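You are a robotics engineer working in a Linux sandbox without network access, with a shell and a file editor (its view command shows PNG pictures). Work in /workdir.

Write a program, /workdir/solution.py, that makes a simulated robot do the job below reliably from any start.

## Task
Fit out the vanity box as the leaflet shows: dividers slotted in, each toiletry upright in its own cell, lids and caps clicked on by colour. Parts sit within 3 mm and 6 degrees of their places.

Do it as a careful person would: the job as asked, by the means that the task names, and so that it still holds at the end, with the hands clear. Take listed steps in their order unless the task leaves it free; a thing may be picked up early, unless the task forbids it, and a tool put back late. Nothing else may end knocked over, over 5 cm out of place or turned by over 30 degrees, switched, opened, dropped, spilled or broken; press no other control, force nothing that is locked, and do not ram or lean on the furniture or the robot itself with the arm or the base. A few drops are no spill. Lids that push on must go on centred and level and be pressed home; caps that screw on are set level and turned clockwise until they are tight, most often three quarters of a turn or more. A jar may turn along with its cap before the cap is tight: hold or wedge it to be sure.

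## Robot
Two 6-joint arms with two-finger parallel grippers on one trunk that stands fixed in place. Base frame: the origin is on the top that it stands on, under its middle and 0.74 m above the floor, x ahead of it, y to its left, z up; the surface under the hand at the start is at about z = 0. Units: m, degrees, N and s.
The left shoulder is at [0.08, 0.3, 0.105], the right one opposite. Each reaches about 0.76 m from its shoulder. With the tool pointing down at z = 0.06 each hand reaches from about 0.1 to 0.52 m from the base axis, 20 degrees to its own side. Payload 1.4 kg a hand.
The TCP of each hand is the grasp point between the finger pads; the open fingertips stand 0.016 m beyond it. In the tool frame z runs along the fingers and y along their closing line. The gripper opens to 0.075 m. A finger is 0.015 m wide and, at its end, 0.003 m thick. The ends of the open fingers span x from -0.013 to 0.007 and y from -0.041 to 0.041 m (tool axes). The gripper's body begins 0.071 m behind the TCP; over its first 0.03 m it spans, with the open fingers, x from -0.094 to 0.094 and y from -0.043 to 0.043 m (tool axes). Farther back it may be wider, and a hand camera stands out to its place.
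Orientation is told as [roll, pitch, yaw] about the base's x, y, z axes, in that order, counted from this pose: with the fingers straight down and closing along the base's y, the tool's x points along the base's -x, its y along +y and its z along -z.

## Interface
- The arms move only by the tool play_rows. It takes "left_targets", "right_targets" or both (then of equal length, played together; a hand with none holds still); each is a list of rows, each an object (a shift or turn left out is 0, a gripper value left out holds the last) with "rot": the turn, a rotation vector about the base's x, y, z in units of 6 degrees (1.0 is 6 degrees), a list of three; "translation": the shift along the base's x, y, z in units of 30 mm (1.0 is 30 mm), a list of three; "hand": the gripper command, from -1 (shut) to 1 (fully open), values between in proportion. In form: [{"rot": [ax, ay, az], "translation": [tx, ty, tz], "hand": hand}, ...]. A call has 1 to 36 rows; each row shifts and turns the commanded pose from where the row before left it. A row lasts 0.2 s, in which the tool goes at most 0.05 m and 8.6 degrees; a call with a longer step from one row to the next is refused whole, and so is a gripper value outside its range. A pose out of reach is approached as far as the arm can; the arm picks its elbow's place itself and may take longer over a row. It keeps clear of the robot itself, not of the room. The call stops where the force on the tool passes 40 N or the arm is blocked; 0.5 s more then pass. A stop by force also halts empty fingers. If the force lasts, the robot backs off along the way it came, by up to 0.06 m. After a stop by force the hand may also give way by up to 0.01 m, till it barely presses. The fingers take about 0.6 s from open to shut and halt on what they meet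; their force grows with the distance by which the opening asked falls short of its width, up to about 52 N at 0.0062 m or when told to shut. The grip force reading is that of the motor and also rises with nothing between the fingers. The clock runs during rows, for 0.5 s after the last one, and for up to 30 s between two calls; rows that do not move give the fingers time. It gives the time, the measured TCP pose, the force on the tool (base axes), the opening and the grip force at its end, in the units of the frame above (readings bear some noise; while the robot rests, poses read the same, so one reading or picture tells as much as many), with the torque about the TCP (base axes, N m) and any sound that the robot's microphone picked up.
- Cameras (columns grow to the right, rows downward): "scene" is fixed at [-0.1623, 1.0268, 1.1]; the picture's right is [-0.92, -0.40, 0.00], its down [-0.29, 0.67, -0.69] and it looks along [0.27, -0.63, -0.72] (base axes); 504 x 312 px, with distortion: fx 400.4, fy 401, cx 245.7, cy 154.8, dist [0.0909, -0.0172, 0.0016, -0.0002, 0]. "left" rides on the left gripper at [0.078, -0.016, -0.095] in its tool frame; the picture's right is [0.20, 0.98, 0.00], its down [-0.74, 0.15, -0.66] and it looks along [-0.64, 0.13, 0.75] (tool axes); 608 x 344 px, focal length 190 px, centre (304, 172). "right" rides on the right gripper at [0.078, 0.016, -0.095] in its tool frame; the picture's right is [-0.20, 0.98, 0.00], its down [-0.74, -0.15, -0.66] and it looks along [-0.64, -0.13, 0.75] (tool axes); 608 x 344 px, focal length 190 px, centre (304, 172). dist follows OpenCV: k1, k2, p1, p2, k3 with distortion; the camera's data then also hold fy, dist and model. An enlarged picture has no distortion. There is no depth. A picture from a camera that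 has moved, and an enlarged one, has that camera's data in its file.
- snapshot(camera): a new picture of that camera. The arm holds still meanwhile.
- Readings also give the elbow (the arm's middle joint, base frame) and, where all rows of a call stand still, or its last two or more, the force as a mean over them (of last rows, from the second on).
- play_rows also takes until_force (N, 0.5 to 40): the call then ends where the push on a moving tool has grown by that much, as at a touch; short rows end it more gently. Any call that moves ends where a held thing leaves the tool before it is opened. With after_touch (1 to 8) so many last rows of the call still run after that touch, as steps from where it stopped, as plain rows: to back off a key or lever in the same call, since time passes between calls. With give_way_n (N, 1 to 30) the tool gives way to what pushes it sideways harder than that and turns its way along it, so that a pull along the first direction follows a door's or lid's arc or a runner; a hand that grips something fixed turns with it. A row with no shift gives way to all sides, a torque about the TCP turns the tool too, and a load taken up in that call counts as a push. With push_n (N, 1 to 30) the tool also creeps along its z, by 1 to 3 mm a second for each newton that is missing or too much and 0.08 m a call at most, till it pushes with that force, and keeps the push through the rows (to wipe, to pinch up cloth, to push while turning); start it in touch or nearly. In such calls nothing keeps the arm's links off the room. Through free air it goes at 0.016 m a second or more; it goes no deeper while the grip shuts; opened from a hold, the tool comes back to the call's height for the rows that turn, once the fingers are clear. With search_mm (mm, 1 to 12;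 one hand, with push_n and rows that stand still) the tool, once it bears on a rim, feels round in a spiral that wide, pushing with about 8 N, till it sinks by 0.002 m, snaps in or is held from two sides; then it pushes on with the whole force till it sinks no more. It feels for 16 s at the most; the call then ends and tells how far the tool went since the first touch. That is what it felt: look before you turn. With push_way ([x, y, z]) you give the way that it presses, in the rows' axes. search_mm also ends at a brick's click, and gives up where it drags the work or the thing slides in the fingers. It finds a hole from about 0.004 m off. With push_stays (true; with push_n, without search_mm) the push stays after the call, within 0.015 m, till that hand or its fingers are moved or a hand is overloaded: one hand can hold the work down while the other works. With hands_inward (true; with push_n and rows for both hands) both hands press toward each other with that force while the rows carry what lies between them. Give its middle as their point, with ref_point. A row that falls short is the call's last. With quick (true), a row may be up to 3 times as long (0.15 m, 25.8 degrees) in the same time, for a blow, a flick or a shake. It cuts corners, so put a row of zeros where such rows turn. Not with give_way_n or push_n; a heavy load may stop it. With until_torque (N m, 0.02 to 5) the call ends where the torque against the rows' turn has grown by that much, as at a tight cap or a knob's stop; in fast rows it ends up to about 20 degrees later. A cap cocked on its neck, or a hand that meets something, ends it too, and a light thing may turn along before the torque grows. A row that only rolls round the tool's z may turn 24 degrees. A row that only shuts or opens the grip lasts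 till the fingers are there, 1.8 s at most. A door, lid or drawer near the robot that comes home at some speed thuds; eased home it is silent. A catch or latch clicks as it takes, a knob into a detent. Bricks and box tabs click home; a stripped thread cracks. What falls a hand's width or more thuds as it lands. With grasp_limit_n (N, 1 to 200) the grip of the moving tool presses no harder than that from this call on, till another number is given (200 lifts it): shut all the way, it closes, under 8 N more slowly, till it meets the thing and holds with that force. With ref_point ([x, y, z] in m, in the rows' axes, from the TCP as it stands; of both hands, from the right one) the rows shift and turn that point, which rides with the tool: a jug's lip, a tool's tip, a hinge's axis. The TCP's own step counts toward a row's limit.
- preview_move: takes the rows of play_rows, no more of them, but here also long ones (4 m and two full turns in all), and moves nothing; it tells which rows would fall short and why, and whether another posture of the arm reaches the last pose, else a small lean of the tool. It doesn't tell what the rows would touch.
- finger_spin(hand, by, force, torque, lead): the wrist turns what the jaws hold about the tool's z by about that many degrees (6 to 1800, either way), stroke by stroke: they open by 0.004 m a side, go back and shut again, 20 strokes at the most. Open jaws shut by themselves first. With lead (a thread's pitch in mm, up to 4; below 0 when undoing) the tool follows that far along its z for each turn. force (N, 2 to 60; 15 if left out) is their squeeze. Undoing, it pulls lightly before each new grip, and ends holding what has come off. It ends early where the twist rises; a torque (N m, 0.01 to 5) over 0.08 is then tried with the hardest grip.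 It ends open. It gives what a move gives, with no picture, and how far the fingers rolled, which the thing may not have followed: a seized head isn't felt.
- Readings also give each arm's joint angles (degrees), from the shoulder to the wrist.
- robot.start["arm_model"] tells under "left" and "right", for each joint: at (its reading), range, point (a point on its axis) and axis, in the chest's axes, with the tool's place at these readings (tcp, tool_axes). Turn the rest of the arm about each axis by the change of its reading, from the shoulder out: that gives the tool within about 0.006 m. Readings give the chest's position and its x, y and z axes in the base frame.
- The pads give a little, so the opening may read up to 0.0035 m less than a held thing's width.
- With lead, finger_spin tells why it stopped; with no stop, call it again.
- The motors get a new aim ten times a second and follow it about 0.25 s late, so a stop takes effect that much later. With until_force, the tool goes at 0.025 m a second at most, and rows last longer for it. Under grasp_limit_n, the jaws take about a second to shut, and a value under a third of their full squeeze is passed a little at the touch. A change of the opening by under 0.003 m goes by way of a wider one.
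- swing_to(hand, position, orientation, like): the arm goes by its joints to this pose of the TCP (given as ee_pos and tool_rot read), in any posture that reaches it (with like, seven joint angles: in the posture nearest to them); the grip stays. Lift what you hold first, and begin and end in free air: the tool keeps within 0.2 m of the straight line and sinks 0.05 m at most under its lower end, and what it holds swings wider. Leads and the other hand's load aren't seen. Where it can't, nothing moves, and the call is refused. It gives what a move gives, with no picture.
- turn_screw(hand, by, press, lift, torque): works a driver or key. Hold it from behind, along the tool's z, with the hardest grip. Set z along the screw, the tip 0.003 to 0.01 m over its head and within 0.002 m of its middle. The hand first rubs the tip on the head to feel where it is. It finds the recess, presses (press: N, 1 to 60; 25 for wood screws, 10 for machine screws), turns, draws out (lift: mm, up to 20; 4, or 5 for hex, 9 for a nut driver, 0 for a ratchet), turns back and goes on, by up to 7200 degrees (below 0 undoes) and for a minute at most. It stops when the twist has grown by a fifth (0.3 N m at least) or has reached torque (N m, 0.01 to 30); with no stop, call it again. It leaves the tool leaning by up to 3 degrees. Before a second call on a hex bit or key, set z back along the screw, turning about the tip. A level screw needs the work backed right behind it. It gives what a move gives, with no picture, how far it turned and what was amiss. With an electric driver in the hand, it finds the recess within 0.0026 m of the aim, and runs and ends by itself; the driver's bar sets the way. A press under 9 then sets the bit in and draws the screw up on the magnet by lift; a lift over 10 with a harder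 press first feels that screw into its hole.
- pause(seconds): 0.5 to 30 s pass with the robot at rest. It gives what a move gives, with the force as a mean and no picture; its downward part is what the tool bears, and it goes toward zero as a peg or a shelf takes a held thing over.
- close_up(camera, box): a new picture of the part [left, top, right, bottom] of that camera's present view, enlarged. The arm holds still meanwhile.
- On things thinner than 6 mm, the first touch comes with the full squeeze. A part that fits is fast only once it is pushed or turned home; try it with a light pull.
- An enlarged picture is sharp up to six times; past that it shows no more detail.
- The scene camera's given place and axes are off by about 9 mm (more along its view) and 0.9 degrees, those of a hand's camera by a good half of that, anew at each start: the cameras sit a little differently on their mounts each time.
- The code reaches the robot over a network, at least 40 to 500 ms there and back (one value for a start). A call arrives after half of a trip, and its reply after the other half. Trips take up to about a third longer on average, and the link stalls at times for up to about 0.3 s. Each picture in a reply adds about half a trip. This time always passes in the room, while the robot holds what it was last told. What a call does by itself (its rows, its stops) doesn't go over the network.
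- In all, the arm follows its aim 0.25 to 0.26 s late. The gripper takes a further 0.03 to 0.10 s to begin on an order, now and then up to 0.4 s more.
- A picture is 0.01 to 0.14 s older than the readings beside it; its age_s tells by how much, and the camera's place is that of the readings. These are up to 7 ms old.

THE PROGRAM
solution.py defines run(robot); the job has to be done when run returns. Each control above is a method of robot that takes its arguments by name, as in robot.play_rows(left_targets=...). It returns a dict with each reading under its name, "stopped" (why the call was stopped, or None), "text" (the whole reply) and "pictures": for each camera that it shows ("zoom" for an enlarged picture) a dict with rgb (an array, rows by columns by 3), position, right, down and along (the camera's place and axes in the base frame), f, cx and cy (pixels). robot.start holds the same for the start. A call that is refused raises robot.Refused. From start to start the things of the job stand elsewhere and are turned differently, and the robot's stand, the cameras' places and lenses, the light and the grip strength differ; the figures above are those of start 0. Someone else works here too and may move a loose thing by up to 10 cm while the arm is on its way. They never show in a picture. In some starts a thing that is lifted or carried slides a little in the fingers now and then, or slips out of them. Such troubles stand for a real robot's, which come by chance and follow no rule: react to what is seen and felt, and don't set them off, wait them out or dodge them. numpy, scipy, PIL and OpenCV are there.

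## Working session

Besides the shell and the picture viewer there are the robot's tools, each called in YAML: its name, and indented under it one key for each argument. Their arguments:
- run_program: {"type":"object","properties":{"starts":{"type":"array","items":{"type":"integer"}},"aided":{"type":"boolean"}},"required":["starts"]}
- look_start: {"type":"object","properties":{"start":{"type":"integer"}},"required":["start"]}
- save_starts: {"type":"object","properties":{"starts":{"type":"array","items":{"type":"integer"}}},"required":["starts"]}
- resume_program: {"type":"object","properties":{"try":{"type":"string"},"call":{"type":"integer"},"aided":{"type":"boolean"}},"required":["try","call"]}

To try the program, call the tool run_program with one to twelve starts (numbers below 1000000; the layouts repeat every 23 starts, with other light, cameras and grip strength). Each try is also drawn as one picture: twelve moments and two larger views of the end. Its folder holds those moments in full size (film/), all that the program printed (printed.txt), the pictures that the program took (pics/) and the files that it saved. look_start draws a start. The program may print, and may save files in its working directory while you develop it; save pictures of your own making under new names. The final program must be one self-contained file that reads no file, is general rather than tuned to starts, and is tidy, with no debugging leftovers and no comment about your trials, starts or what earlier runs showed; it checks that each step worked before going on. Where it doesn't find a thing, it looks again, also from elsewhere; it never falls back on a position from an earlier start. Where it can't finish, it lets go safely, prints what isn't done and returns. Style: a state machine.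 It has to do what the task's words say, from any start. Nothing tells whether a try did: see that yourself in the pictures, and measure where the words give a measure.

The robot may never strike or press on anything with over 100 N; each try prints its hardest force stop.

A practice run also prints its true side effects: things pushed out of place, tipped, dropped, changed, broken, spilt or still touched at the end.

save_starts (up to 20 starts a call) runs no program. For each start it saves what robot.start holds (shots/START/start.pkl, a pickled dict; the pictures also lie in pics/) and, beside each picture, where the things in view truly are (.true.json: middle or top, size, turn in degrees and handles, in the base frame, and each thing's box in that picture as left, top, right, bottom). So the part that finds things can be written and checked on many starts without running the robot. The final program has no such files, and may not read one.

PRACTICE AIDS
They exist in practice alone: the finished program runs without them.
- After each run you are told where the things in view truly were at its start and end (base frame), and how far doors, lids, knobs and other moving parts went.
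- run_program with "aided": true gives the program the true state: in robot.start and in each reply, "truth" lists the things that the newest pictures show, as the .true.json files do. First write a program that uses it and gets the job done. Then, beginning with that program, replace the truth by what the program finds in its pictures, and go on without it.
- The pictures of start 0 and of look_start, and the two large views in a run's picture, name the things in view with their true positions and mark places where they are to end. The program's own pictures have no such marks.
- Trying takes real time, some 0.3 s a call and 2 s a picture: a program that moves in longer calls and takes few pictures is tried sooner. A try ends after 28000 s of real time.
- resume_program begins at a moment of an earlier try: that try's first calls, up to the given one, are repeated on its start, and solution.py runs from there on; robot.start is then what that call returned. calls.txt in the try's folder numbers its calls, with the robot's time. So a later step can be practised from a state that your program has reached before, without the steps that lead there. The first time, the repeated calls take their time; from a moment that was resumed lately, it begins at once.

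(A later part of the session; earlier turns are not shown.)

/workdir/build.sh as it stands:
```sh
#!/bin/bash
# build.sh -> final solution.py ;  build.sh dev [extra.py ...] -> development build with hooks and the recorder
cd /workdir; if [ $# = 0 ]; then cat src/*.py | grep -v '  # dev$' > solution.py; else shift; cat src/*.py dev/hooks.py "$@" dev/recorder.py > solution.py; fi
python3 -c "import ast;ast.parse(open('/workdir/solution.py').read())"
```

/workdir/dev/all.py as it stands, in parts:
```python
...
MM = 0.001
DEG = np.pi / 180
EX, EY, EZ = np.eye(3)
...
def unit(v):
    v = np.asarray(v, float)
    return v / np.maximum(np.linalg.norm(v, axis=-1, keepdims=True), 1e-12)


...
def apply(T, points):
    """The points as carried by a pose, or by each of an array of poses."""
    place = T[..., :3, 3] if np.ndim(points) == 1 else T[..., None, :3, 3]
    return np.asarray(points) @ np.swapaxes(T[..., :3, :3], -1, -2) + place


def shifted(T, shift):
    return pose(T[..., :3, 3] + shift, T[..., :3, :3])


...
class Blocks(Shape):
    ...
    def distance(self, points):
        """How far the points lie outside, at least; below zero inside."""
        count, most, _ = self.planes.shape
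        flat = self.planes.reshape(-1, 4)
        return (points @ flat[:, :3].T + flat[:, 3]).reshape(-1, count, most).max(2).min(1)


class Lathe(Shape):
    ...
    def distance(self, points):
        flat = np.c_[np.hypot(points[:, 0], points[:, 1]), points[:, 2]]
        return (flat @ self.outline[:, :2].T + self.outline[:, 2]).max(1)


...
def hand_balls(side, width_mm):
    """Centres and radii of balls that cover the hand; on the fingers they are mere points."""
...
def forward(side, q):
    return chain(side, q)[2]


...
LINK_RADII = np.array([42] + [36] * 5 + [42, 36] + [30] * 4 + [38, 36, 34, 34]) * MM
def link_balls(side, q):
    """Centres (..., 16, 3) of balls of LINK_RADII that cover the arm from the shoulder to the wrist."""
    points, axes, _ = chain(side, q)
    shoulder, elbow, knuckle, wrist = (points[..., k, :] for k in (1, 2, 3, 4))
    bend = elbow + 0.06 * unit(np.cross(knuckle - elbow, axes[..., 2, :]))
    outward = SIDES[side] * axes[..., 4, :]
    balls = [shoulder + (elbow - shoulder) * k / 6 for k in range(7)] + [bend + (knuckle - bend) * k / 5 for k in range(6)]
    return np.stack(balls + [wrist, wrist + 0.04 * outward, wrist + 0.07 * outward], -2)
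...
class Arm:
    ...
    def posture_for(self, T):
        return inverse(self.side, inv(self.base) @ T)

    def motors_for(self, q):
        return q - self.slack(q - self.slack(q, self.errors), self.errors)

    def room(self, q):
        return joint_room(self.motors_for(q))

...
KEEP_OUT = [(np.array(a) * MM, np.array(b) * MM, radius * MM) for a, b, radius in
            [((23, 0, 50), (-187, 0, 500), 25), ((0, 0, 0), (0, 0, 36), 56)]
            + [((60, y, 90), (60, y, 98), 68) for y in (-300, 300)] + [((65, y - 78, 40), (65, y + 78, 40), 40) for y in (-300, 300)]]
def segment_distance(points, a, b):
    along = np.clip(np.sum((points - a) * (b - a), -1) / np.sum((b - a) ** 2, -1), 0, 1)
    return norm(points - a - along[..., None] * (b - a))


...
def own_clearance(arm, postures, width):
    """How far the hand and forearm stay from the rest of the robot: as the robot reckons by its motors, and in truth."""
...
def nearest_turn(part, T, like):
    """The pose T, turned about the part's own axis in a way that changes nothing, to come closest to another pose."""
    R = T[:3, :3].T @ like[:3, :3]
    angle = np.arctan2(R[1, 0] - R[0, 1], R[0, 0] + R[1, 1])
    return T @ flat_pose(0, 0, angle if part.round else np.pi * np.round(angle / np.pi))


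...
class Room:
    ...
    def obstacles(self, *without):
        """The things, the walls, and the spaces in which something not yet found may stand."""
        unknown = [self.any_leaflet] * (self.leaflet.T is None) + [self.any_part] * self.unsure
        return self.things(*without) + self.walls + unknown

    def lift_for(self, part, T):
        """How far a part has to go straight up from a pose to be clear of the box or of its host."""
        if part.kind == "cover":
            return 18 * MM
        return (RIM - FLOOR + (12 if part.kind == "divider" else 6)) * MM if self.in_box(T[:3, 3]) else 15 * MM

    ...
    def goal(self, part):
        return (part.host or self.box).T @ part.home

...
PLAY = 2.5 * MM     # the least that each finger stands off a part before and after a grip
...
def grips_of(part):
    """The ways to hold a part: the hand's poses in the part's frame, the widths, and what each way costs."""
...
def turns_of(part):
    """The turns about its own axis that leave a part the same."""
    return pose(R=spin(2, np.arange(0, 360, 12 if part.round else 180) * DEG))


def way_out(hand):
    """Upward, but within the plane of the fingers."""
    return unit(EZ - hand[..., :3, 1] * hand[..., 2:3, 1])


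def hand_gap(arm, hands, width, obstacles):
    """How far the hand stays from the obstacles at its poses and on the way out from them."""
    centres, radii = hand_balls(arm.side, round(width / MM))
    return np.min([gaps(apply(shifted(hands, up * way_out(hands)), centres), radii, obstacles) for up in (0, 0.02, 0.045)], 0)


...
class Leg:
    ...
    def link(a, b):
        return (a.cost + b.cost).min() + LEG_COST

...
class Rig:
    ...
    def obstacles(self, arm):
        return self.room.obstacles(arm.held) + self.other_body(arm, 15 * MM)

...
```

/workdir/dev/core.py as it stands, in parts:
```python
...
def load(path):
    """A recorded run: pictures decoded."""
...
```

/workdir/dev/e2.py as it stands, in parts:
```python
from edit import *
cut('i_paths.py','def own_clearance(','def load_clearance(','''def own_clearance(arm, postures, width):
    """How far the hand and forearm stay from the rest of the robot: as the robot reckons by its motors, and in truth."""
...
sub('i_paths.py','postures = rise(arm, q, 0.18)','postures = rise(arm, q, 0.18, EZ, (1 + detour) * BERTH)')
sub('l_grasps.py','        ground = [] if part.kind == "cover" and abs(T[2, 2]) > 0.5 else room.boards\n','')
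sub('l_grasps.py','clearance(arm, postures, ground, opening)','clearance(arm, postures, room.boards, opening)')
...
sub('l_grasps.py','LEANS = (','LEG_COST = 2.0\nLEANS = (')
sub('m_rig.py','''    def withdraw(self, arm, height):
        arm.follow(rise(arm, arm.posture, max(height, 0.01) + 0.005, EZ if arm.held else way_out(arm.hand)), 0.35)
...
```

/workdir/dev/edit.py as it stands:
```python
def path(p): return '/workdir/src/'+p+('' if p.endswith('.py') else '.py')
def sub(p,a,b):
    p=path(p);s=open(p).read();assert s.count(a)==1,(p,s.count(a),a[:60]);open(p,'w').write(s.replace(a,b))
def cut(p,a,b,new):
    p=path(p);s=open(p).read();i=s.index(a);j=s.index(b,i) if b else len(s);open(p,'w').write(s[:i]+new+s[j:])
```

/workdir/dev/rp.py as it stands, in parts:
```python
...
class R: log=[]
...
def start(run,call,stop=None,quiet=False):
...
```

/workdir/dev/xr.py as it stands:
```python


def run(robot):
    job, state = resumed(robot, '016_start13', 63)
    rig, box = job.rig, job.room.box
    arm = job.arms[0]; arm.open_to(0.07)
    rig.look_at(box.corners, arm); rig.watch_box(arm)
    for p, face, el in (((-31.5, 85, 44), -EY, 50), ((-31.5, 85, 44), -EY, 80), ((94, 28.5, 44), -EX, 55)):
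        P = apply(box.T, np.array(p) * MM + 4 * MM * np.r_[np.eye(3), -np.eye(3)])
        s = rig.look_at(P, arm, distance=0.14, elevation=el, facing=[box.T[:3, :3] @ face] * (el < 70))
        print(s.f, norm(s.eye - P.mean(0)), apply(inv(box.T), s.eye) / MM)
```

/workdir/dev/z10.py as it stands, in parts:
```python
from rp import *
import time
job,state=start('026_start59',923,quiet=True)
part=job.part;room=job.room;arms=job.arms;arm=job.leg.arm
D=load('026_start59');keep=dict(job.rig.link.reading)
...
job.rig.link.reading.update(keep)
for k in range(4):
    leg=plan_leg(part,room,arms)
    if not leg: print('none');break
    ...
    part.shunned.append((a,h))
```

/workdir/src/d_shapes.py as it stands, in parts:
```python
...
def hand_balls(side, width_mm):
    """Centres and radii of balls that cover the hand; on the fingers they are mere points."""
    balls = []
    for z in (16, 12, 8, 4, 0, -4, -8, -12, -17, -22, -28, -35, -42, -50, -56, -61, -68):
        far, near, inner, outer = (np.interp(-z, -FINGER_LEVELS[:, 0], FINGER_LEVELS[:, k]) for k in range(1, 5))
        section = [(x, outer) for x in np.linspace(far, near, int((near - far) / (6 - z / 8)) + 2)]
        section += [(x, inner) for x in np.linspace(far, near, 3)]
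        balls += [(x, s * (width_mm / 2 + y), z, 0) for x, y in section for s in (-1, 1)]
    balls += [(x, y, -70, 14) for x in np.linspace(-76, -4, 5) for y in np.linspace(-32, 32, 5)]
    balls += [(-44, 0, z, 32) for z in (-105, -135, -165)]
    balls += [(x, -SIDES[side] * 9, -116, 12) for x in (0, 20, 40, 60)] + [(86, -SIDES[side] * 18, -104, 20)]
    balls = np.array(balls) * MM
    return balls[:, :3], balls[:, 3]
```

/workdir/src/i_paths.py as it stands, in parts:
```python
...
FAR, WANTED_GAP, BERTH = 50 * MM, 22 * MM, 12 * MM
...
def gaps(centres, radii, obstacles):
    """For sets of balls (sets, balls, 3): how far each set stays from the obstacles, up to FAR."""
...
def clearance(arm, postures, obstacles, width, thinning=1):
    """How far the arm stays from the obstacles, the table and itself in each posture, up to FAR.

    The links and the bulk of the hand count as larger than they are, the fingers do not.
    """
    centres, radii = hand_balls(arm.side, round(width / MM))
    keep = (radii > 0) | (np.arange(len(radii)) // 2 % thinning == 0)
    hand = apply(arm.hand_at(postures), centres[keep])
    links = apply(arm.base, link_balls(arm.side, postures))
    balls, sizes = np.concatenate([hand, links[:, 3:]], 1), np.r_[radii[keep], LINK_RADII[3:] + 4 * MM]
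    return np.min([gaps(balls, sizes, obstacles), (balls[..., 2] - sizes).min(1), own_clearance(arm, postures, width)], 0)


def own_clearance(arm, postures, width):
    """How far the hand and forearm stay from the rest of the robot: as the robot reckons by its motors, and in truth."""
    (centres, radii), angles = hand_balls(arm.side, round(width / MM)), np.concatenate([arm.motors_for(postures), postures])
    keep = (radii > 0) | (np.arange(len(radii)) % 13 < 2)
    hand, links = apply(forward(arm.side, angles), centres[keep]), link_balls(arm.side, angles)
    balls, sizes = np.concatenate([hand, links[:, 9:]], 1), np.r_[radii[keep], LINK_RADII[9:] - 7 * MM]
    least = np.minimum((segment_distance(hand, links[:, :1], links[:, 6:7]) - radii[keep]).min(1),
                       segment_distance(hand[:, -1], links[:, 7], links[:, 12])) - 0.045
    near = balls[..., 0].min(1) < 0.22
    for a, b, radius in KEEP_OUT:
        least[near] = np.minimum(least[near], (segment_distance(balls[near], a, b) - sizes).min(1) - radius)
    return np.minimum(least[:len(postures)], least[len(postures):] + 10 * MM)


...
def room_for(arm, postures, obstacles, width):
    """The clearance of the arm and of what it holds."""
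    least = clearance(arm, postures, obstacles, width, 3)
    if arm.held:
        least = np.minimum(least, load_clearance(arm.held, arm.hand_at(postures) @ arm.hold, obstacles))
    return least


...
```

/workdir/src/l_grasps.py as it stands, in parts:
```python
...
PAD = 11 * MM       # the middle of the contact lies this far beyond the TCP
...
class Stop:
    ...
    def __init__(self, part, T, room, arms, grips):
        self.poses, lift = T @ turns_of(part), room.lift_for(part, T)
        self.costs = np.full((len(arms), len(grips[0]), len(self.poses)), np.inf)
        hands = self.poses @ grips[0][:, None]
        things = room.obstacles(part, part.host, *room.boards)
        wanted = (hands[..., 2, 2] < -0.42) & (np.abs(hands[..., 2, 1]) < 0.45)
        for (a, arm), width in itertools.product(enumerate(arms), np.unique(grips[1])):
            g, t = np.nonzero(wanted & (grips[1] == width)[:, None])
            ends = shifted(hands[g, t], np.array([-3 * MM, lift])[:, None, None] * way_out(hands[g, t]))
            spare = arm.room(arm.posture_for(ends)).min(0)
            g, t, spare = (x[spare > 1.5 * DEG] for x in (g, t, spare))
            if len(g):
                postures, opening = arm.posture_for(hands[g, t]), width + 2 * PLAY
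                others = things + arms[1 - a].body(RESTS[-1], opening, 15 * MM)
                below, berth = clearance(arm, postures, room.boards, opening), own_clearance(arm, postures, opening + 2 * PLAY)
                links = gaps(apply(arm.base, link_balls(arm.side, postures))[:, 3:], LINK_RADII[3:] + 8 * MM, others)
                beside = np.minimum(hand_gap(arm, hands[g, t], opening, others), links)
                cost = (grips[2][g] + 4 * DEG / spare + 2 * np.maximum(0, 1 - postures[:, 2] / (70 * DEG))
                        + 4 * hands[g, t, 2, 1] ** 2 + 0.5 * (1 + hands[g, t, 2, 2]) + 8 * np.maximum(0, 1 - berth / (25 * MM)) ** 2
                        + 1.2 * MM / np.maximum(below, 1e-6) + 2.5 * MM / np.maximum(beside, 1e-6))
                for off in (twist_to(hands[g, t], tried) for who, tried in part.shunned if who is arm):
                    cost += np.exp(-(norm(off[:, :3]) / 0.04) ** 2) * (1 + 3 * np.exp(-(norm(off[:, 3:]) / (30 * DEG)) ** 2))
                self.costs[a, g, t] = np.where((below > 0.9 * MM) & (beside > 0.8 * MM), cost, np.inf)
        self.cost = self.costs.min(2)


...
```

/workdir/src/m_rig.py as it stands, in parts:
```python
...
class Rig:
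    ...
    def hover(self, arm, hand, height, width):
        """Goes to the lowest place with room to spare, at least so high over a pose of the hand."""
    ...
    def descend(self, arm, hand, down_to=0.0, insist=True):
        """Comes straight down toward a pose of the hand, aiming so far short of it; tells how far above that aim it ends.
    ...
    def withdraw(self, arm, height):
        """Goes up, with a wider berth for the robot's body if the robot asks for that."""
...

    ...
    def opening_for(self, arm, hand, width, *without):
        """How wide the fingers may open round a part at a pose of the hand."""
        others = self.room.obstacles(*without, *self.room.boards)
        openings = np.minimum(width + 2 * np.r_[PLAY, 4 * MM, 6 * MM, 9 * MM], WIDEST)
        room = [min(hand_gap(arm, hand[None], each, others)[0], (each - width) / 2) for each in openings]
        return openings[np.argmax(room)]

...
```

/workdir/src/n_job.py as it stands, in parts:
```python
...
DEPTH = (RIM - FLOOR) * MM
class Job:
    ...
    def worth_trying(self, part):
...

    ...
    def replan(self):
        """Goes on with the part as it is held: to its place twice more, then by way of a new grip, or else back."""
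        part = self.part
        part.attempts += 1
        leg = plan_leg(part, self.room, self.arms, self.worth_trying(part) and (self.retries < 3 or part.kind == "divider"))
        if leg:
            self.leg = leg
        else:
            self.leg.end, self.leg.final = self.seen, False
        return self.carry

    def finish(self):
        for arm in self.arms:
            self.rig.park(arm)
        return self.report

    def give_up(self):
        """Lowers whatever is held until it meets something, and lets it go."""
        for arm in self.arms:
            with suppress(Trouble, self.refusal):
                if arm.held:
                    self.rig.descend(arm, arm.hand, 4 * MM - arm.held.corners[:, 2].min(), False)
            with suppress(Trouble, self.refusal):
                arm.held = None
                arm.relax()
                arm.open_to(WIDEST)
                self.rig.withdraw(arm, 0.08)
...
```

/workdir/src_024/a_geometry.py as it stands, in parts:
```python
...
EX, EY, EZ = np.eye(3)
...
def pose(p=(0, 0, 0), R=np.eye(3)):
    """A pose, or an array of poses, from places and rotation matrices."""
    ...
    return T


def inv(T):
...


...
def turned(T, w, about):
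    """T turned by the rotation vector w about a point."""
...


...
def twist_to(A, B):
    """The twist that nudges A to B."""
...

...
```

```bash
cd /workdir/dev && cat > z11.py <<'E'
from rp import *
job,state=start('026_start59',923,quiet=True)
p=job.part;R=job.room;arm=job.leg.arm
def comps(arm,q,width):
    postures=q[None]
    (centres, radii), motors = hand_balls(arm.side, round(width / MM)), arm.motors_for(postures)
    keep = (radii > 0) | (np.arange(len(radii)) % 13 < 2)
    hand, links = apply(forward(arm.side, motors), centres[keep]), link_balls(arm.side, motors)
    balls, sizes = np.concatenate([hand, links[:, 9:]], 1), np.r_[radii[keep], LINK_RADII[9:] - 7 * MM]
    C=np.r_[centres[keep],np.zeros((7,3))]
    d=(segment_distance(hand, links[:, :1], links[:, 6:7]) - radii[keep])[0]-0.045
    out=[(d.min(),'upper',C[d.argmin()])]
    for k,(a,b,r) in enumerate(KEEP_OUT):
        d=(segment_distance(balls,a,b)-sizes)[0]-r
        out.append((d.min(),f'K{k}',C[d.argmin()]))
    return ' '.join(f'{n} {d/MM:.0f} {(c/MM).round().astype(int)}' for d,n,c in sorted(out,key=lambda e:e[0])[:2])
grips=grips_of(p);poses=p.T@turns_of(p);hands=(poses@grips[0][:,None]);lift=R.lift_for(p,p.T)
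H=hands.reshape(-1,4,4);g=np.repeat(np.arange(len(grips[0])),len(poses))
w=(H[:,2,2]<-0.42)&(np.abs(H[:,2,1])<0.45);H=H[w];g=g[w]
ends=shifted(H,np.array([-3*MM,lift])[:,None,None]*way_out(H));spare=arm.room(arm.posture_for(ends)).min(0)
ok=spare>1.5*DEG;H=H[ok];g=g[ok];spare=spare[ok];q=arm.posture_for(H);op=grips[1][0]+2*PLAY
berth=own_clearance(arm,q,op+2*PLAY);bes=hand_gap(arm,H,op,R.obstacles(p,p.host,*R.boards));brd=hand_gap(arm,H,op,R.boards)
c,r=hand_balls('right',48);tab=(apply(H,c)[...,2]-r).min(1)
n=0;seen=set()
for k in np.argsort(-berth-0.01*np.minimum(brd,tab)):
    key=tuple(H[k,:3,2].round(2))
    if min(brd[k],tab[k])>0.5*MM and key not in seen and n<22:
        n+=1;seen.add(key);print(f'berth {berth[k]/MM:.0f} board {brd[k]/MM:.1f} tab {tab[k]/MM:.1f} beside {bes[k]/MM:.0f} spare {spare[k]/DEG:.0f} z{H[k,:3,2].round(2)} q{(q[k]/DEG).round()}',comps(arm,q[k],op+2*PLAY))
print(arm.errors[:6]/DEG)
E
python z11.py
```

```text
berth 4 board 2.3 tab 1.8 beside 19 spare 22 z[-0.    0.55 -0.84] q[-54.   2. 143.  63.  72.  13.] K4 4 [ -4 -46 -42] upper 4 [  86   18 -104]
berth 3 board 4.0 tab 3.5 beside 17 spare 23 z[ 0.05  0.4  -0.91] q[-52. -11. 147.  62.  74.  18.] K4 3 [ -4 -46 -42] K2 3 [  86   18 -104]
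berth 0 board 0.5 tab 0.8 beside 19 spare 22 z[-0.11  0.5  -0.86] q[-46.   3. 141.  63.  74.  10.] upper 0 [  86   18 -104] K2 5 [  86   18 -104]
berth -2 board 0.8 tab 3.4 beside 34 spare 17 z[-0.42  0.44 -0.8 ] q[-30.  15. 133.  69.  80.   3.] upper -2 [  86   18 -104] K2 18 [  86   18 -104]
berth -3 board 1.5 tab 1.0 beside 11 spare 20 z[ 0.1   0.26 -0.96] q[-49. -23. 151.  60.  76.  23.] K2 -3 [ -4 -32 -70] K4 2 [ -4 -46 -42]
berth -3 board 3.7 tab 4.0 beside 23 spare 23 z[-0.03  0.37 -0.93] q[-45. -10. 145.  62.  76.  14.] K2 -3 [  86   18 -104] upper 1 [  86   18 -104]
berth -4 board 0.8 tab 2.8 beside 50 spare 17 z[-0.5   0.31 -0.81] q[-22.  15. 132.  69.  84.   1.] upper -4 [  86   18 -104] K2 17 [  86   18 -104]
berth -5 board 1.5 tab 2.8 beside 27 spare 21 z[-0.21  0.44 -0.87] q[-38.   3. 139.  65.  78.   8.] upper -5 [  86   18 -104] K2 3 [  86   18 -104]
berth -7 board 4.6 tab 4.9 beside 14 spare 16 z[ 0.11  0.12 -0.99] q[-39. -33. 152.  60.  81.  23.] K2 -7 [  86   18 -104] upper 1 [ -4 -32 -70]
berth -7 board 4.1 tab 4.4 beside 20 spare 21 z[ 0.05  0.24 -0.97] q[-42. -22. 149.  61.  78.  18.] K2 -7 [  86   18 -104] upper 4 [  86   18 -104]
berth -7 board 4.0 tab 3.1 beside 10 spare 22 z[ 0.11  0.57 -0.82] q[-63.   1. 146.  63.  69.  15.] K4 -7 [ -9 -53 -68] K2 7 [ -4 -32 -70]
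berth -7 board 4.2 tab 3.3 beside 7 spare 23 z[ 0.14  0.42 -0.9 ] q[-60. -13. 150.  62.  71.  21.] K4 -7 [-32 -53 -61] K2 -3 [ -4 -32 -70]
berth -7 board 0.6 tab 3.7 beside 50 spare 17 z[-0.55  0.17 -0.82] q[-14.  15. 131.  69.  88.  -1.] upper -7 [  86   18 -104] K2 15 [  86   18 -104]
berth -9 board 3.3 tab 4.6 beside 28 spare 23 z[-0.1   0.32 -0.94] q[-37.  -9. 144.  62.  79.  11.] K2 -9 [  86   18 -104] upper -8 [  86   18 -104]
berth -10 board 1.1 tab 3.6 beside 50 spare 20 z[-0.29  0.35 -0.89] q[-30.   4. 138.  65.  81.   5.] upper -10 [  86   18 -104] K2 1 [  86   18 -104]
berth -10 board 0.9 tab 4.7 beside 50 spare 17 z[-0.57  0.03 -0.82] q[ -6.  15. 132.  69.  91.  -3.] upper -10 [  86   18 -104] K2 13 [  86   18 -104]
berth -11 board 1.9 tab 1.4 beside 4 spare 15 z[ 0.14  0.13 -0.98] q[-45. -34. 154.  60.  79.  29.] K2 -11 [ -4 -32 -70] upper -4 [ -4 -32 -70]
berth -11 board 1.5 tab 0.7 beside 1 spare 18 z[ 0.16  0.27 -0.95] q[-57. -25. 153.  61.  74.  27.] K2 -11 [ -4 -32 -70] K4 -5 [-32 -53 -61]
berth -13 board 1.4 tab 3.8 beside 50 spare 17 z[-0.56 -0.12 -0.82] q[  3.  14. 132.  69.  95.  -5.] upper -13 [  86   18 -104] K2 9 [  86   18 -104]
berth -13 board 1.3 tab 1.5 beside 5 spare 11 z[ 0.18 -0.01 -0.98] q[-34. -44. 155.  60.  85.  29.] K2 -13 [ -4 -32 -70] upper -7 [ -4 -32 -70]
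berth -13 board 1.4 tab 1.0 beside -3 spare 16 z[ 0.08 -0.26 -0.96] q[ 36. -29. 154.  61. 104. -31.] K2 -13 [ -4  32 -70] upper -4 [ -4  32 -70]
berth -14 board 1.0 tab 3.0 beside 50 spare 20 z[-0.36  0.25 -0.9 ] q[-22.   4. 137.  65.  84.   2.] upper -14 [  86   18 -104] K2 -3 [  86   18 -104]
[-0.801  0.48  -0.986  2.318 -1.884 -0.041]
```

```bash
cd /workdir/dev && grep -n "[^_]clearance(" ../src/*.py | cut -c1-150; cat > e3.py <<'E'
from edit import *
sub('i_paths.py','''    """How far the arm stays from the obstacles, the table and itself in each posture, up to FAR.''','''    """How far the arm stays from the obstacles and the table in each posture, up to FAR.''')
sub('i_paths.py','''    return np.min([gaps(balls, sizes, obstacles), (balls[..., 2] - sizes).min(1), own_clearance(arm, postures, width)], 0)''','''    return np.minimum(gaps(balls, sizes, obstacles), (balls[..., 2] - sizes).min(1))''')
sub('i_paths.py','least[len(postures):] + 10 * MM)','least[len(postures):] + 6 * MM)')
sub('i_paths.py','''    """The clearance of the arm and of what it holds."""
    least = clearance(arm, postures, obstacles, width, 3)
''','''    """The clearance of the arm, also from the robot itself, and of what it holds."""
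    least = np.minimum(clearance(arm, postures, obstacles, width, 3), own_clearance(arm, postures, width))
''')
sub('l_grasps.py','own_clearance(arm, postures, opening + 2 * PLAY)','own_clearance(arm, postures, opening + PLAY)')
sub('l_grasps.py','np.where((below > 0.9 * MM) & (beside > 0.8 * MM), cost, np.inf)','np.where((below > 0.9 * MM) & (beside > 0.8 * MM) & (berth > -5 * MM), cost, np.inf)')
sub('m_rig.py','''        room = [min(hand_gap(arm, hand[None], each, others)[0], (each - width) / 2) for each in openings]
''','''        room = [min(hand_gap(arm, hand[None], each, others)[0], (each - width) / 2,
                    own_clearance(arm, arm.posture_for(hand[None]), each)[0]) for each in openings]
''')
sub('n_job.py','''        if leg:
            self.leg = leg
        else:
            self.leg.end, self.leg.final = self.seen, False
        return self.carry
''','''        if leg:
            self.leg = leg
        elif part.kind == "divider" and self.worth_trying(part):
            return self.square_up
        else:
            self.leg.end, self.leg.final = self.seen, False
        return self.carry

    def square_up(self):
        """Presses a divider that has turned in the fingers onto the box's rim, beside its slots, until it sits as planned."""
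        part, leg, arm = self.part, self.leg, self.leg.arm
        swing = twist_to(arm.hold, inv(leg.grip))[4]
        hold = turned(arm.hold, swing * EY, PAD * EZ)
        hand = nearest_turn(part, self.room.goal(part), leg.end) @ pose(14 * MM * EY + DEPTH * EZ) @ inv(hold)
        self.rig.hover(arm, hand, 0.85 * abs(swing) * part.size[0] + 8 * MM, arm.width)
        self.rig.descend(arm, hand, -MM)
        arm.hold = hold
        self.rig.withdraw(arm, 0.015)
        return self.carry
''')
E
python e3.py; cd /workdir; cat res.sh; sed -n 1,116p src/a_geometry.py | grep -A8 -E "def (twist_to|turned|nudged|pose)\("; ./res.sh 026_start54 126 2; cd dev; python z10.py
```

```text
../src/i_paths.py:36:def clearance(arm, postures, obstacles, width, thinning=1):
../src/i_paths.py:71:    least = clearance(arm, postures, obstacles, width, 3)
../src/l_grasps.py:66:                below, berth = clearance(arm, postures, room.boards, opening), own_clearance(arm, postures, opening + 2 * PLAY)
#!/bin/bash
# res.sh FOLDER CALL [stop after part index] -> dev build that resumes there
cat > /workdir/dev/xr.py <<EOT


def run(robot):
    job, state = resumed(robot, '$1', $2)
    for p in job.room.parts[${3:-99}:]: p.attempts = 99
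    job.run(state)
EOT
/workdir/build.sh dev /workdir/dev/xr.py
def pose(p=(0, 0, 0), R=np.eye(3)):
    """A pose, or an array of poses, from places and rotation matrices."""
    T = np.zeros(np.broadcast_shapes(np.shape(p)[:-1], np.shape(R)[:-2]) + (4, 4))
    T[..., :3, :3], T[..., :3, 3], T[..., 3, 3] = R, p, 1
    return T


def inv(T):
    return pose(-T[:3, :3].T @ T[:3, 3], T[:3, :3].T)
--
def turned(T, w, about):
    """T turned by the rotation vector w about a point."""
    R = rot(w)
    return pose(about + R @ (T[:3, 3] - about), R @ T[:3, :3])


def nudged(T, twist):
    """T shifted by twist[:3] and turned about its own origin by twist[3:]."""
    return pose(T[:3, 3] + twist[:3], rot(twist[3:]) @ T[:3, :3])


def twist_to(A, B):
    """The twist that nudges A to B."""
    return np.concatenate([B[..., :3, 3] - A[..., :3, 3], rotvec(B @ np.swapaxes(pose(R=A[..., :3, :3]), -1, -2))], -1)


def turn_between(a, b):
    """The shortest rotation vector from direction a to direction b."""
    axis = np.cross(a, b)
    if norm(axis) < 1e-9:
stopped, to boards [0.008] [0.008]
0.021683692932128906 [-0.     0.005] [[ 0.147 -0.33   0.096]
 [ 0.152 -0.34   0.106]]
right True [13.5  8.7  1.8] [-0.    0.55 -0.84] [-54.   2. 143.  63.  72.  13.] [-0.007 -0.003  0.003  0.007  0.012  0.013  0.014  0.015  0.015  0.015  0.013] [-0.007 -0.003  0.003  0.007  0.012  0.013  0.014  0.015  0.015  0.015  0.013]
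right True [17.4 12.7  1.8] [ 0.05  0.4  -0.91] [-52. -11. 147.  62.  74.  18.] [-0.008 -0.003  0.003  0.008  0.012  0.013  0.014  0.015  0.016  0.017  0.018] [-0.008 -0.003  0.003  0.008  0.012  0.013  0.014  0.015  0.016  0.017  0.018]
right True [21.2 16.4  1.8] [-0.    0.55 -0.84] [-54.   2. 143.  63.  72.  13.] [-0.007 -0.003  0.003  0.007  0.012  0.013  0.014  0.015  0.015  0.015  0.013] [-0.007 -0.003  0.003  0.007  0.012  0.013  0.014  0.015  0.015  0.015  0.013]
right True [24.1 18.4  1.8] [-0.5   0.31 -0.81] [-22.  15. 132.  69.  84.   1.] [-0.005  0.003  0.01   0.014  0.013  0.013  0.013  0.013  0.012  0.012  0.012] [-0.005  0.003  0.01   0.014  0.013  0.013  0.013  0.013  0.012  0.012  0.012]
```

```bash
cd /workdir/dev && python - <<'E'
from rp import *
job,state=start('026_start59',923,quiet=True)
arm=job.leg.arm;D=load('026_start59')
for c in(924,926,927,928,929,932):
    r=D['log'][c-1][2];job.rig.link.reading.update(r);F=np.array(r['right_ft_force']);M=np.array(r['right_wrist_torque'])
    print(c,F,M,'lever',(np.cross(F,M)/(F@F)).round(3),'tool',(arm.hand[:3,:3].T@(np.cross(F,M)/(F@F))).round(3))
    if c==927:
        ce,ra=hand_balls('right',60);X=apply(arm.hand,ce);k=np.argsort(X[:,2]-ra)[:6];print(arm.hand[:3,3],np.c_[ce[k],X[k]].round(3))
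        print(job.room.boards[1].distance(X[k]).round(3))
E
```

```text
924 [0.1 1.4 1.8] [0.02 0.12 0.01] lever [-0.039  0.007 -0.003] tool [ 0.019 -0.031  0.014]
926 [-2.5 -1.3 10.6] [-1.13 -0.39 -0.05] lever [ 0.035 -0.101 -0.004] tool [-0.082 -0.016 -0.066]
927 [-3.9 -2.3 20.7] [-2.21 -0.67 -0.06] lever [ 0.031 -0.102 -0.006] tool [-0.082 -0.02  -0.066]
[ 0.154 -0.325  0.035] [[-0.094 -0.056 -0.061  0.158 -0.448  0.013]
 [-0.004 -0.033  0.016  0.124 -0.332  0.016]
 [-0.084 -0.055 -0.056  0.153 -0.438  0.016]
 [-0.004 -0.03   0.016  0.127 -0.331  0.016]
 [-0.094 -0.033 -0.061  0.178 -0.438  0.016]
 [-0.007 -0.033  0.012  0.126 -0.337  0.017]]
[0.014 0.047 0.019 0.045 0.008 0.045]
928 [-2.2 -1.7 18.7] [-1.95 -0.58 -0.1 ] lever [ 0.031 -0.103 -0.006] tool [-0.082 -0.02  -0.066]
929 [-1.2 -0.2 11.9] [-1.37 -0.43  0.05] lever [ 0.036 -0.114  0.002] tool [-0.086 -0.02  -0.079]
932 [ 1.5  1.2 -2.2] [-0.05 -0.05 -0.07] lever [-0.023  0.025 -0.002] tool [ 0.025 -0.009  0.022]
```

```bash
cd /workdir/dev && cat > e4.py <<'E'
from edit import *
sub('d_shapes.py','''    balls += [(x, y, -70, 14)''','''    balls += [(-90, s * (width_mm / 2 + y), -61, 8) for y in (8, 21) for s in (-1, 1)]
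    balls += [(x, y, -70, 14)''')
E
python e4.py; cd /workdir; ./res.sh 026_start54 126 2; cd dev; python z10.py | cut -c1-200
```

```text
stopped, to boards [0.002] [0.002]
0.01782059669494629 [-0.     0.005] [[ 0.147 -0.33   0.096]
 [ 0.152 -0.34   0.106]]
right True [13.5  8.7  1.8] [-0.    0.55 -0.84] [-54.   2. 143.  63.  72.  13.] [-0.007 -0.003  0.003  0.007  0.012  0.013  0.014  0.015  0.015  0.015  0.013] [-0.007 -0.003  0.003  0.007  0.012  0.01
right True [17.4 12.7  1.8] [ 0.05  0.4  -0.91] [-52. -11. 147.  62.  74.  18.] [-0.008 -0.003  0.003  0.008  0.012  0.013  0.014  0.015  0.016  0.017  0.018] [-0.008 -0.003  0.003  0.008  0.012  0.01
right True [21.2 16.4  1.8] [-0.    0.55 -0.84] [-54.   2. 143.  63.  72.  13.] [-0.007 -0.003  0.003  0.007  0.012  0.013  0.014  0.015  0.015  0.015  0.013] [-0.007 -0.003  0.003  0.007  0.012  0.01
right True [25.1 20.3  1.8] [ 0.05  0.4  -0.91] [-52. -11. 147.  62.  74.  18.] [-0.008 -0.003  0.003  0.008  0.012  0.013  0.014  0.015  0.016  0.017  0.018] [-0.008 -0.003  0.003  0.008  0.012  0.01
```

resume_program:
  try: "026_start54"
  call: 126
  aided: true

```text
start 54: the program ran to its end; ended at 455 s after 182 calls; force stops 0; side effects: none; picture: runs/027_start54/film.png
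truly, at the start (base frame, m): vanity box middle [0.377, 0.012, 0.023], turned -87.0 degrees; long divider middle [0.209, 0.346, 0.025], turned -89.0 degrees; short divider middle [0.309, 0.348, 0.025], turned -89.0 degrees; long divider middle [0.259, 0.347, 0.025], turned -89.0 degrees; short divider middle [0.359, 0.349, 0.025], turned -89.0 degrees; rose water bottle middle [0.12, 0.413, 0.021], turned -88.0 degrees; hair oil bottle middle [0.354, 0.155, 0.038], turned -10.0 degrees; talc tin middle [0.14, 0.063, 0.051], turned -89.0 degrees; cotton bud tub middle [0.464, -0.206, 0.048], turned -54.0 degrees; sandal soap carton middle [0.446, -0.452, 0.033], turned -160.0 degrees; henna carton middle [0.298, -0.322, 0.046], turned -87.0 degrees; cold cream pot middle [0.523, -0.288, 0.032], turned -88.0 degrees; balm pot middle [0.093, -0.019, 0.028], turned 175.0 degrees; face clay pot middle [0.39, -0.151, 0.036], turned 169.0 degrees; rose water cap middle [0.299, -0.424, 0.01], turned -64.0 degrees; hair oil cap middle [0.32, -0.262, 0.018], turned -69.0 degrees
truly, at the end (base frame, m): vanity box middle [0.377, 0.012, 0.023], turned -87.0 degrees; long divider middle [0.405, 0.014, 0.027], turned 93.0 degrees; short divider middle [0.309, 0.348, 0.025], turned -89.0 degrees; long divider middle [0.349, 0.011, 0.027], turned 93.0 degrees; short divider middle [0.359, 0.349, 0.025], turned -89.0 degrees; rose water bottle middle [0.12, 0.413, 0.021], turned -88.0 degrees; hair oil bottle middle [0.354, 0.155, 0.038], turned -10.0 degrees; talc tin middle [0.14, 0.063, 0.051], turned -89.0 degrees; cotton bud tub middle [0.464, -0.206, 0.048], turned -54.0 degrees; sandal soap carton middle [0.446, -0.452, 0.033], turned -160.0 degrees; henna carton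 middle [0.298, -0.322, 0.046], turned -87.0 degrees; cold cream pot middle [0.523, -0.288, 0.032], turned -88.0 degrees; balm pot middle [0.093, -0.019, 0.028], turned 175.0 degrees; face clay pot middle [0.39, -0.151, 0.036], turned 169.0 degrees; rose water cap middle [0.299, -0.424, 0.01], turned -64.0 degrees; hair oil cap middle [0.32, -0.262, 0.018], turned -69.0 degrees
slot_in, long divider: it sticks in its slots
slot_in, long divider: it sticks in its slots
Not done: short divider, short divider, rose water bottle, hair oil bottle, talc tin, hair oil cap, rose water cap, cotton bud tub, sandal soap carton, henna carton, cold cream pot, balm pot, face clay pot, cold cream lid, balm lid, face clay lid
calls 182 pics 33 real 405 cpu 14 MB 162
```

```bash
cd /workdir; grep -v drift runs/027_start54/say.txt | cut -c1-150 | grep -v register | head -90; ./res.sh 026_start59 909
```

```text
[126] == recover t=252
[129] == resume t=256
[129] == replan t=256
[129] == square_up t=256
[137] == carry t=267
[139] == slot_in t=269
[143] held ['0.90/1734'] [-1.5 -0.1  1.4  0.3 -8.2 -0.2]
[146] line up 41 [-0.1  0.2 -0.5  0.1 -0.1 -0. ]
[148] held ['0.92/1673'] [-0.  -0.   0.1 -0.   0.1  0. ]
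[154] line up 38 [-1.7  0.1 -1.4  0.8  0.3 -0.2]
[158] line up 34 [ 1.1 -1.6  1.  -0.5  1.  -0. ]
[162] held ['0.92/966'] [-2.1 -0.4 -1.3 -0.1 -0.4 -0. ]
[162] lowered 24 [35.4 30.5] [ 0.9 -1.8 31.6 -1.1 -0.5  0.2]
[162] TROUBLE it sticks in its slots
[162] == recover t=291
[166] == resume t=296
[166] == replan t=296
[166] == square_up t=296
[173] == carry t=306
[175] == slot_in t=308
[179] held ['0.92/1644'] [-1.   0.4  1.5  0.2 -8.1  0. ]
[187] line up 41 [-1.6  1.8 -2.4  1.   0.1  0. ]
[189] held ['0.90/1614'] [-0.2 -0.  -0.4 -0.2  0.2 -0. ]
[194] line up 38 [-0.   0.1  0.1 -0.2  0.9 -0.2]
[198] line up 34 [ 3.1 -2.1  0.9 -0.8  0.9  0. ]
[202] held ['0.90/862'] [-1.  -0.4 -0.6 -0.1 -0.9 -0.4]
[202] lowered 24 [33.8 28. ] [ 1.4 -1.4 30.3 -0.9 -0.8  0. ]
[202] TROUBLE it sticks in its slots
[202] == recover t=333
[206] == resume t=338
[206] == replan t=338
[206] == square_up t=338
[213] == carry t=349
[215] == slot_in t=351
[219] held ['0.85/1681'] [-1.4  0.5  1.   0.2 -7.7  0.3]
[225] line up 41 [-0.3 -0.1  0.8  0.4 -0.4 -0. ]
[227] held ['0.87/1729'] [ 0.1 -0.   0.  -0.  -0.   0. ]
[229] line up 38 [ 0.1 -0.4  0.4  0.5 -0.2 -0. ]
[233] line up 34 [ 1.6  1.4  0.7  0.6  0.7 -0.2]
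[237] held ['0.91/983'] [ 0.   0.1 -1.5 -0.4  0.1  0.1]
[237] lowered 24 [24.9 25.9] [-0.2 -0.2 23.9 -0.  -0.  -0.2]
[240] held ['0.87/938'] [ 0.  -0.4  1.9  0.2  0.3 -0.2]
[240] lowered 12 [10.8 13.1] [ 0.9  0.3 12.3  0.1  0.1  0.1]
[244] held ['0.87/859'] [ 0.9  0.3 -2.9 -0.6 -0.3  0.3]
[244] lowered -2 [-0.   0.6] [-0.4 -0.9 -2.2 -0.1  0.2  0. ]
[244] == release t=377
[248] == check t=382
[253] inspect ['0.87/2405']
[253] check True [ 0.   0.3 -0.2  0.1  0.   0.1] TRUE [-0.5 -0.4 -0. ]
[253] == choose t=384
[253] == approach t=384
[253] long divider left final [4.5 1.2 1.2] lean 8 [-2.  0. 32.]
[258] recognise ['0.94/748/0.08/t1']
[258] off plan [-0.2 -0.9  1.9  0.5 -0.7 -0.1]
[258] == grasp t=397
[262] grasp miss [-0.  -0.4 -0.3 -0.4 -0.1  0.3] opening 23
[263] width -0.8
[265] == carry t=406
[267] == slot_in t=414
[271] held ['0.86/1971'] [-0.3  0.1 -0.6  0.1  0.2 -0.1]
[275] line up 41 [ 0.1  0.1  0.4 -0.2 -0.4 -0. ]
[277] held ['0.92/1897'] [ 0.6 -0.   0.3  0.  -0.1  0. ]
[283] line up 38 [ 0.1 -0.6  0.4 -0.2 -0.3  0. ]
[287] line up 34 [-0.  -0.4  0.7 -0.2 -0.3  0. ]
[289] held ['0.86/1155'] [-0.5  0.2  0.1 -1.   0.2 -0.2]
[289] lowered 24 [22.1 22.3] [ 0.3  0.5 22.2 -0.1  0.1 -0. ]
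[291] held ['0.84/1089'] [ 0.4  0.3 -0.5 -0.3 -0.2  0.3]
[291] lowered 12 [11.9 11.4] [-0.5 -0.6 11.2 -0.1  0.  -0.1]
[295] held ['0.83/1024'] [-0.4  0.1 -1.3 -0.2 -0.1  0. ]
[295] lowered -2 [0.4 0.2] [-0.8  0.2 -1.5  0.1  0.1  0.1]
[295] == release t=440
[299] == check t=444
[304] inspect ['0.91/2025']
[304] check True [ 0.1  0.4 -0.3 -0.   0.3  0.1] TRUE [-0.5  0.5 -0. ]
[304] == choose t=446
[304] == finish t=446
[308] == report t=455
```

resume_program:
  try: "026_start59"
  call: 909
  aided: true

```text
start 59: the program ran to its end; ended at 1460 s after 123 calls; force stops 0; side effects: none; picture: runs/028_start59/film.png
truly, at the start (base frame, m): vanity box middle [0.337, -0.043, 0.023], turned -88.0 degrees; long divider middle [0.213, 0.235, 0.025], turned -90.0 degrees; short divider middle [0.313, 0.235, 0.025], turned -90.0 degrees; long divider middle [0.263, 0.235, 0.025], turned -90.0 degrees; short divider middle [0.363, 0.235, 0.025], turned -90.0 degrees; rose water bottle middle [0.629, 0.281, 0.042], turned 177.0 degrees; hair oil bottle middle [0.471, 0.429, 0.047], turned -21.0 degrees; talc tin middle [0.561, 0.241, 0.051], turned 14.0 degrees; cotton bud tub middle [0.28, -0.19, 0.041], turned -168.0 degrees; sandal soap carton middle [0.431, -0.357, 0.041], turned -179.0 degrees; henna carton middle [0.61, -0.311, 0.038], turned 40.0 degrees; cold cream pot middle [0.272, -0.579, 0.028], turned 161.0 degrees; balm pot middle [0.112, 0.001, 0.028], turned -26.0 degrees; face clay pot middle [0.648, -0.423, 0.028], turned -99.0 degrees; rose water cap middle [0.287, -0.463, 0.018], turned -39.0 degrees; hair oil cap middle [0.308, -0.339, 0.018], turned 129.0 degrees
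truly, at the end (base frame, m): vanity box middle [0.337, -0.043, 0.023], turned -88.0 degrees; long divider middle [0.365, -0.042, 0.027], turned -88.0 degrees; short divider middle [0.336, -0.012, 0.027], turned 2.0 degrees; long divider middle [0.308, -0.044, 0.027], turned -89.0 degrees; short divider middle [0.337, -0.075, 0.027], turned 2.0 degrees; rose water bottle middle [0.392, 0.021, 0.052], turned 122.0 degrees; hair oil bottle middle [0.394, -0.041, 0.057], turned -97.0 degrees; talc tin middle [0.396, -0.105, 0.061], turned -46.0 degrees; cotton bud tub middle [0.335, 0.02, 0.05], turned 144.0 degrees; sandal soap carton middle [0.336, -0.045, 0.043], turned -89.0 degrees; henna carton middle [0.339, -0.108, 0.048], turned 91.0 degrees; balm pot middle [0.279, -0.045, 0.038], turned 71.0 degrees; face clay pot middle [0.282, -0.107, 0.038], turned -80.0 degrees; rose water cap middle [0.392, 0.021, 0.092], turned 68.0 degrees; hair oil cap middle [0.394, -0.041, 0.102], turned 155.0 degrees; balm lid middle [0.279, -0.045, 0.064], turned -30.0 degrees
The vanity box is fitted out.
calls 123 pics 30 real 271 cpu 19 MB 201
```

```bash
cd /workdir/dev && cat > e5.py <<'E'
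from edit import *
sub('n_job.py','''        """Presses a divider that has turned in the fingers onto the box's rim, beside its slots, until it sits as planned."""''','''        """Presses the low end of a divider that has turned in the fingers onto the box's rim, until it sits as planned."""''')
sub('n_job.py','''        self.rig.hover(arm, hand, 0.85 * abs(swing)''','''        along = (hand @ arm.hold)[:3, 0]
        hand = shifted(hand, -np.sign(along[2]) * (3 * MM + 0.03 * abs(swing)) * unit(along * [1, 1, 0]))
        self.rig.hover(arm, hand, 0.85 * abs(swing)''')
E
python e5.py; cd /workdir; ./res.sh 026_start54 126 1; grep -v drift runs/028_start59/say.txt | cut -c1-150 | grep -v register | head -30
```

```text
[909] == seek t=1255
[923] found balm lid [1.75 1.74 1.54 0.6 ]
[923] == choose t=1291
[923] == approach t=1291
[923] balm lid right final [16.2 11.1  1.8] lean -35 [ 6.  0. 20.]
[928] recognise ['0.89/1105/1.10/t11', '0.89/1108/1.09/t11', '0.88/1108/1.03/t11', '0.49/1112/1.00/t164', '0.49/1115/1.02/t163', '0.52/1042/1.13/t0', 
[928] off plan [ 2.2  1.6  4.8  4.2 -5.2  0.9]
[928] balm lid right final [16.  11.2  1.8] lean -35 [ 6.  0. 18.]
[931] recognise ['0.92/1098/0.97/t11', '0.91/1100/0.95/t11', '0.49/1132/0.92/t165', '0.54/1138/0.91/t169', '0.87/930/0.95/t12', '0.63/1035/1.02/t0', '
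[931] off plan [-0.2  0.4  3.5  0.1 -0.1  0. ]
[931] == grasp t=1310
[940] grasp miss [ 0.3 -0.6  0.2 -1.  -0.5 -0.3] opening 48
[941] width -1.2
[943] == carry t=1325
[946] == put_on t=1339
[952] held ['0.88/1132', '0.70/970'] [-1.3  0.  -1.1  0.  -0.7  0.1]
[956] line up 14 [-0.2 -0.5 -0.6 -0.8 -0.2  0. ]
[960] held ['0.89/1052', '0.70/540'] [ 0.1  0.1 -0.  -0.2  0.3 -0.1]
[960] host [-1.  -1.   0.4 -0.3 -0.2  0. ]
[968] line up 10 [-0.3  0.6 -0.  -0.9 -1.2 -0.5]
[969] line up 6 [ 0.1  0.3 -0.7 -1.5 -1.3 -0.3]
[971] seated 2.3 [ 1.3 -0.1  2.3 -0.4 -0.3  0. ]
[972] press 5 [-1.2  1.1 -0.1  0.1  0.2  0.3] [0.4, 1.8, 8.7] False
[973] press 9 [-1.3  0.3 -1.9 -0.1  0.6  0.3] [0.1, -0.4, 10.9] True
[973] == release t=1367
[977] == check t=1372
[982] inspect ['0.86/1559']
[982] check True [-0.6 -0.3  0.9 -0.2 -0.1  0. ] TRUE [-0.  -1.  -1.8]
[982] == choose t=1373
[982] == approach t=1373
```

resume_program:
  try: "026_start54"
  call: 126
  aided: true

```text
start 54: the program ran to its end; ended at 319 s after 60 calls; force stops 0; side effects: none; picture: runs/029_start54/film.png
truly, at the start (base frame, m): vanity box middle [0.377, 0.012, 0.023], turned -87.0 degrees; long divider middle [0.209, 0.346, 0.025], turned -89.0 degrees; short divider middle [0.309, 0.348, 0.025], turned -89.0 degrees; long divider middle [0.259, 0.347, 0.025], turned -89.0 degrees; short divider middle [0.359, 0.349, 0.025], turned -89.0 degrees; rose water bottle middle [0.12, 0.413, 0.021], turned -88.0 degrees; hair oil bottle middle [0.354, 0.155, 0.038], turned -10.0 degrees; talc tin middle [0.14, 0.063, 0.051], turned -89.0 degrees; cotton bud tub middle [0.464, -0.206, 0.048], turned -54.0 degrees; sandal soap carton middle [0.446, -0.452, 0.033], turned -160.0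 degrees; henna carton middle [0.298, -0.322, 0.046], turned -87.0 degrees; cold cream pot middle [0.523, -0.288, 0.032], turned -88.0 degrees; balm pot middle [0.093, -0.019, 0.028], turned 175.0 degrees; face clay pot middle [0.39, -0.151, 0.036], turned 169.0 degrees; rose water cap middle [0.299, -0.424, 0.01], turned -64.0 degrees; hair oil cap middle [0.32, -0.262, 0.018], turned -69.0 degrees
truly, at the end (base frame, m): vanity box middle [0.377, 0.012, 0.023], turned -87.0 degrees; long divider middle [0.405, 0.014, 0.027], turned 93.0 degrees; short divider middle [0.309, 0.348, 0.025], turned -89.0 degrees; long divider middle [0.259, 0.347, 0.025], turned -89.0 degrees; short divider middle [0.359, 0.349, 0.025], turned -89.0 degrees; rose water bottle middle [0.12, 0.413, 0.021], turned -88.0 degrees; hair oil bottle middle [0.354, 0.155, 0.038], turned -10.0 degrees; talc tin middle [0.14, 0.063, 0.051], turned -89.0 degrees; cotton bud tub middle [0.464, -0.206, 0.048], turned -54.0 degrees; sandal soap carton middle [0.446, -0.452, 0.033], turned -160.0 degrees; henna carton middle [0.298, -0.322, 0.046], turned -87.0 degrees; cold cream pot middle [0.523, -0.288, 0.032], turned -88.0 degrees; balm pot middle [0.093, -0.019, 0.028], turned 175.0 degrees; face clay pot middle [0.39, -0.151, 0.036], turned 169.0 degrees; rose water cap middle [0.299, -0.424, 0.01], turned -64.0 degrees; hair oil cap middle [0.32, -0.262, 0.018], turned -69.0 degrees
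Not done: long divider, short divider, short divider, rose water bottle, hair oil bottle, talc tin, hair oil cap, rose water cap, cotton bud tub, sandal soap carton, henna carton, cold cream pot, balm pot, face clay pot, cold cream lid, balm lid, face clay lid
calls 60 pics 11 real 122 cpu 5 MB 158
```

```bash
cd /workdir; grep -v drift runs/029_start54/say.txt | cut -c1-150 | grep -v register | head -40
```

```text
[126] == recover t=252
[129] == resume t=256
[129] == replan t=256
[129] == square_up t=256
[137] == carry t=267
[139] == slot_in t=269
[143] held ['0.90/1666'] [-1.4 -0.1  1.4  0.3 -8.  -0.2]
[151] line up 41 [ 0.7 -0.9 -0.8  0.5 -0.4 -0. ]
[153] held ['0.91/1670'] [ 0.1 -0.  -0.1 -0.   0.   0. ]
[159] line up 38 [-0.8  1.5 -2.6  0.5  0.8  0.1]
[163] line up 34 [ 1.1 -0.6  2.5 -0.5  0.9 -0.3]
[166] held ['0.92/950'] [ 0.5 -0.5  1.4  0.1  0.4  0.1]
[166] lowered 24 [24.  27.1] [ 1.1 -0.1 26.9  0.4  0.4  0.2]
[169] held ['0.83/905'] [ 0.2 -0.2 -0.1  0.1  0.  -0.1]
[169] lowered 12 [10.  11.9] [ 0.6 -0.1 12.2  0.1 -0.2 -0. ]
[173] held ['0.82/850'] [-0.9  0.3 -3.  -0.6 -0.2  0.2]
[173] lowered -2 [-0.5 -0.3] [ 0.4  0.8 -2.2 -0.2 -0.1  0.1]
[173] == release t=301
[177] == check t=307
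[182] inspect ['0.85/2001']
[182] check True [ 0.   0.7 -0.2  0.   0.1  0.1] TRUE [-0.5 -0.4 -0. ]
[182] == choose t=308
[182] == finish t=308
[186] == report t=318
```

```bash
cd /workdir/dev; python - <<'E'
from rp import *
D=load('029_start54');print(D.get('offset'))
job,state=start('026_start54',126,quiet=True);arm=job.leg.arm;room=job.room;part=job.part;leg=job.leg
swing = twist_to(arm.hold, inv(leg.grip))[4];print(swing/DEG)
hold = turned(arm.hold, swing * EY, PAD * EZ)
for i,(name,k,r,_) in enumerate(D['log'][:14]):
    if name=='play_rows':
        job.rig.link.reading.update(r);ends=np.array([EX,-EX])*part.size[0]/2
        print(i+127,len(list(k.values())[0]),r['left_ft_force'],r['left_wrist_torque'],r['left_width'],r['left_grip_force'],(apply(inv(room.box.T)@arm.hand@arm.hold,ends)/MM).round(1).tolist(),[ (t['centre'],t.get('tilt')) for t in r.get('truth',[]) if t['name']=='long divider'][:1])
E
```

```text
126
8.604278785156616
127 1 [3.7, -1.7, 6.0] [-0.24, 0.1, -0.03] 0.0042 54.9 [[98.4, 28.7, 46.7], [-90.7, 28.4, 19.7]] [([0.406, 0.013, 0.05], 8)]
129 9 [-6.8, 6.2, -3.3] [-0.1, -0.08, -0.02] 0.0042 54.3 [[95.5, 27.2, 82.6], [-94.1, 27.0, 59.7]] [([0.404, 0.015, 0.087], 7)]
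131 11 [-6.3, 4.6, -4.8] [-0.07, -0.05, 0.0] 0.0042 55.1 [[95.6, 27.3, 82.6], [-94.0, 27.1, 59.7]] [([0.404, 0.015, 0.087], 7)]
133 5 [-5.4, 2.8, -2.3] [0.01, -0.11, 0.06] 0.0042 55.1 [[89.9, 42.7, 98.5], [-99.2, 42.4, 71.1]] [([0.418, 0.02, 0.101], 8)]
135 10 [5.5, -5.7, 5.8] [0.35, 0.17, 0.01] 0.0042 55.6 [[89.3, 39.9, 76.6], [-99.1, 40.8, 45.1]] [([0.415, 0.021, 0.077], 9)]
137 6 [-7.2, 5.1, -3.9] [-0.03, -0.06, 0.01] 0.0042 55.2 [[91.1, 42.3, 81.3], [-97.6, 42.5, 51.6]] [([0.418, 0.019, 0.083], 8)]
139 5 [7.1, -6.3, 2.4] [0.03, 0.06, -0.04] 0.0042 55.0 [[97.0, 28.2, 82.2], [-92.1, 27.5, 55.1]] [([0.405, 0.014, 0.084], 7)]
```

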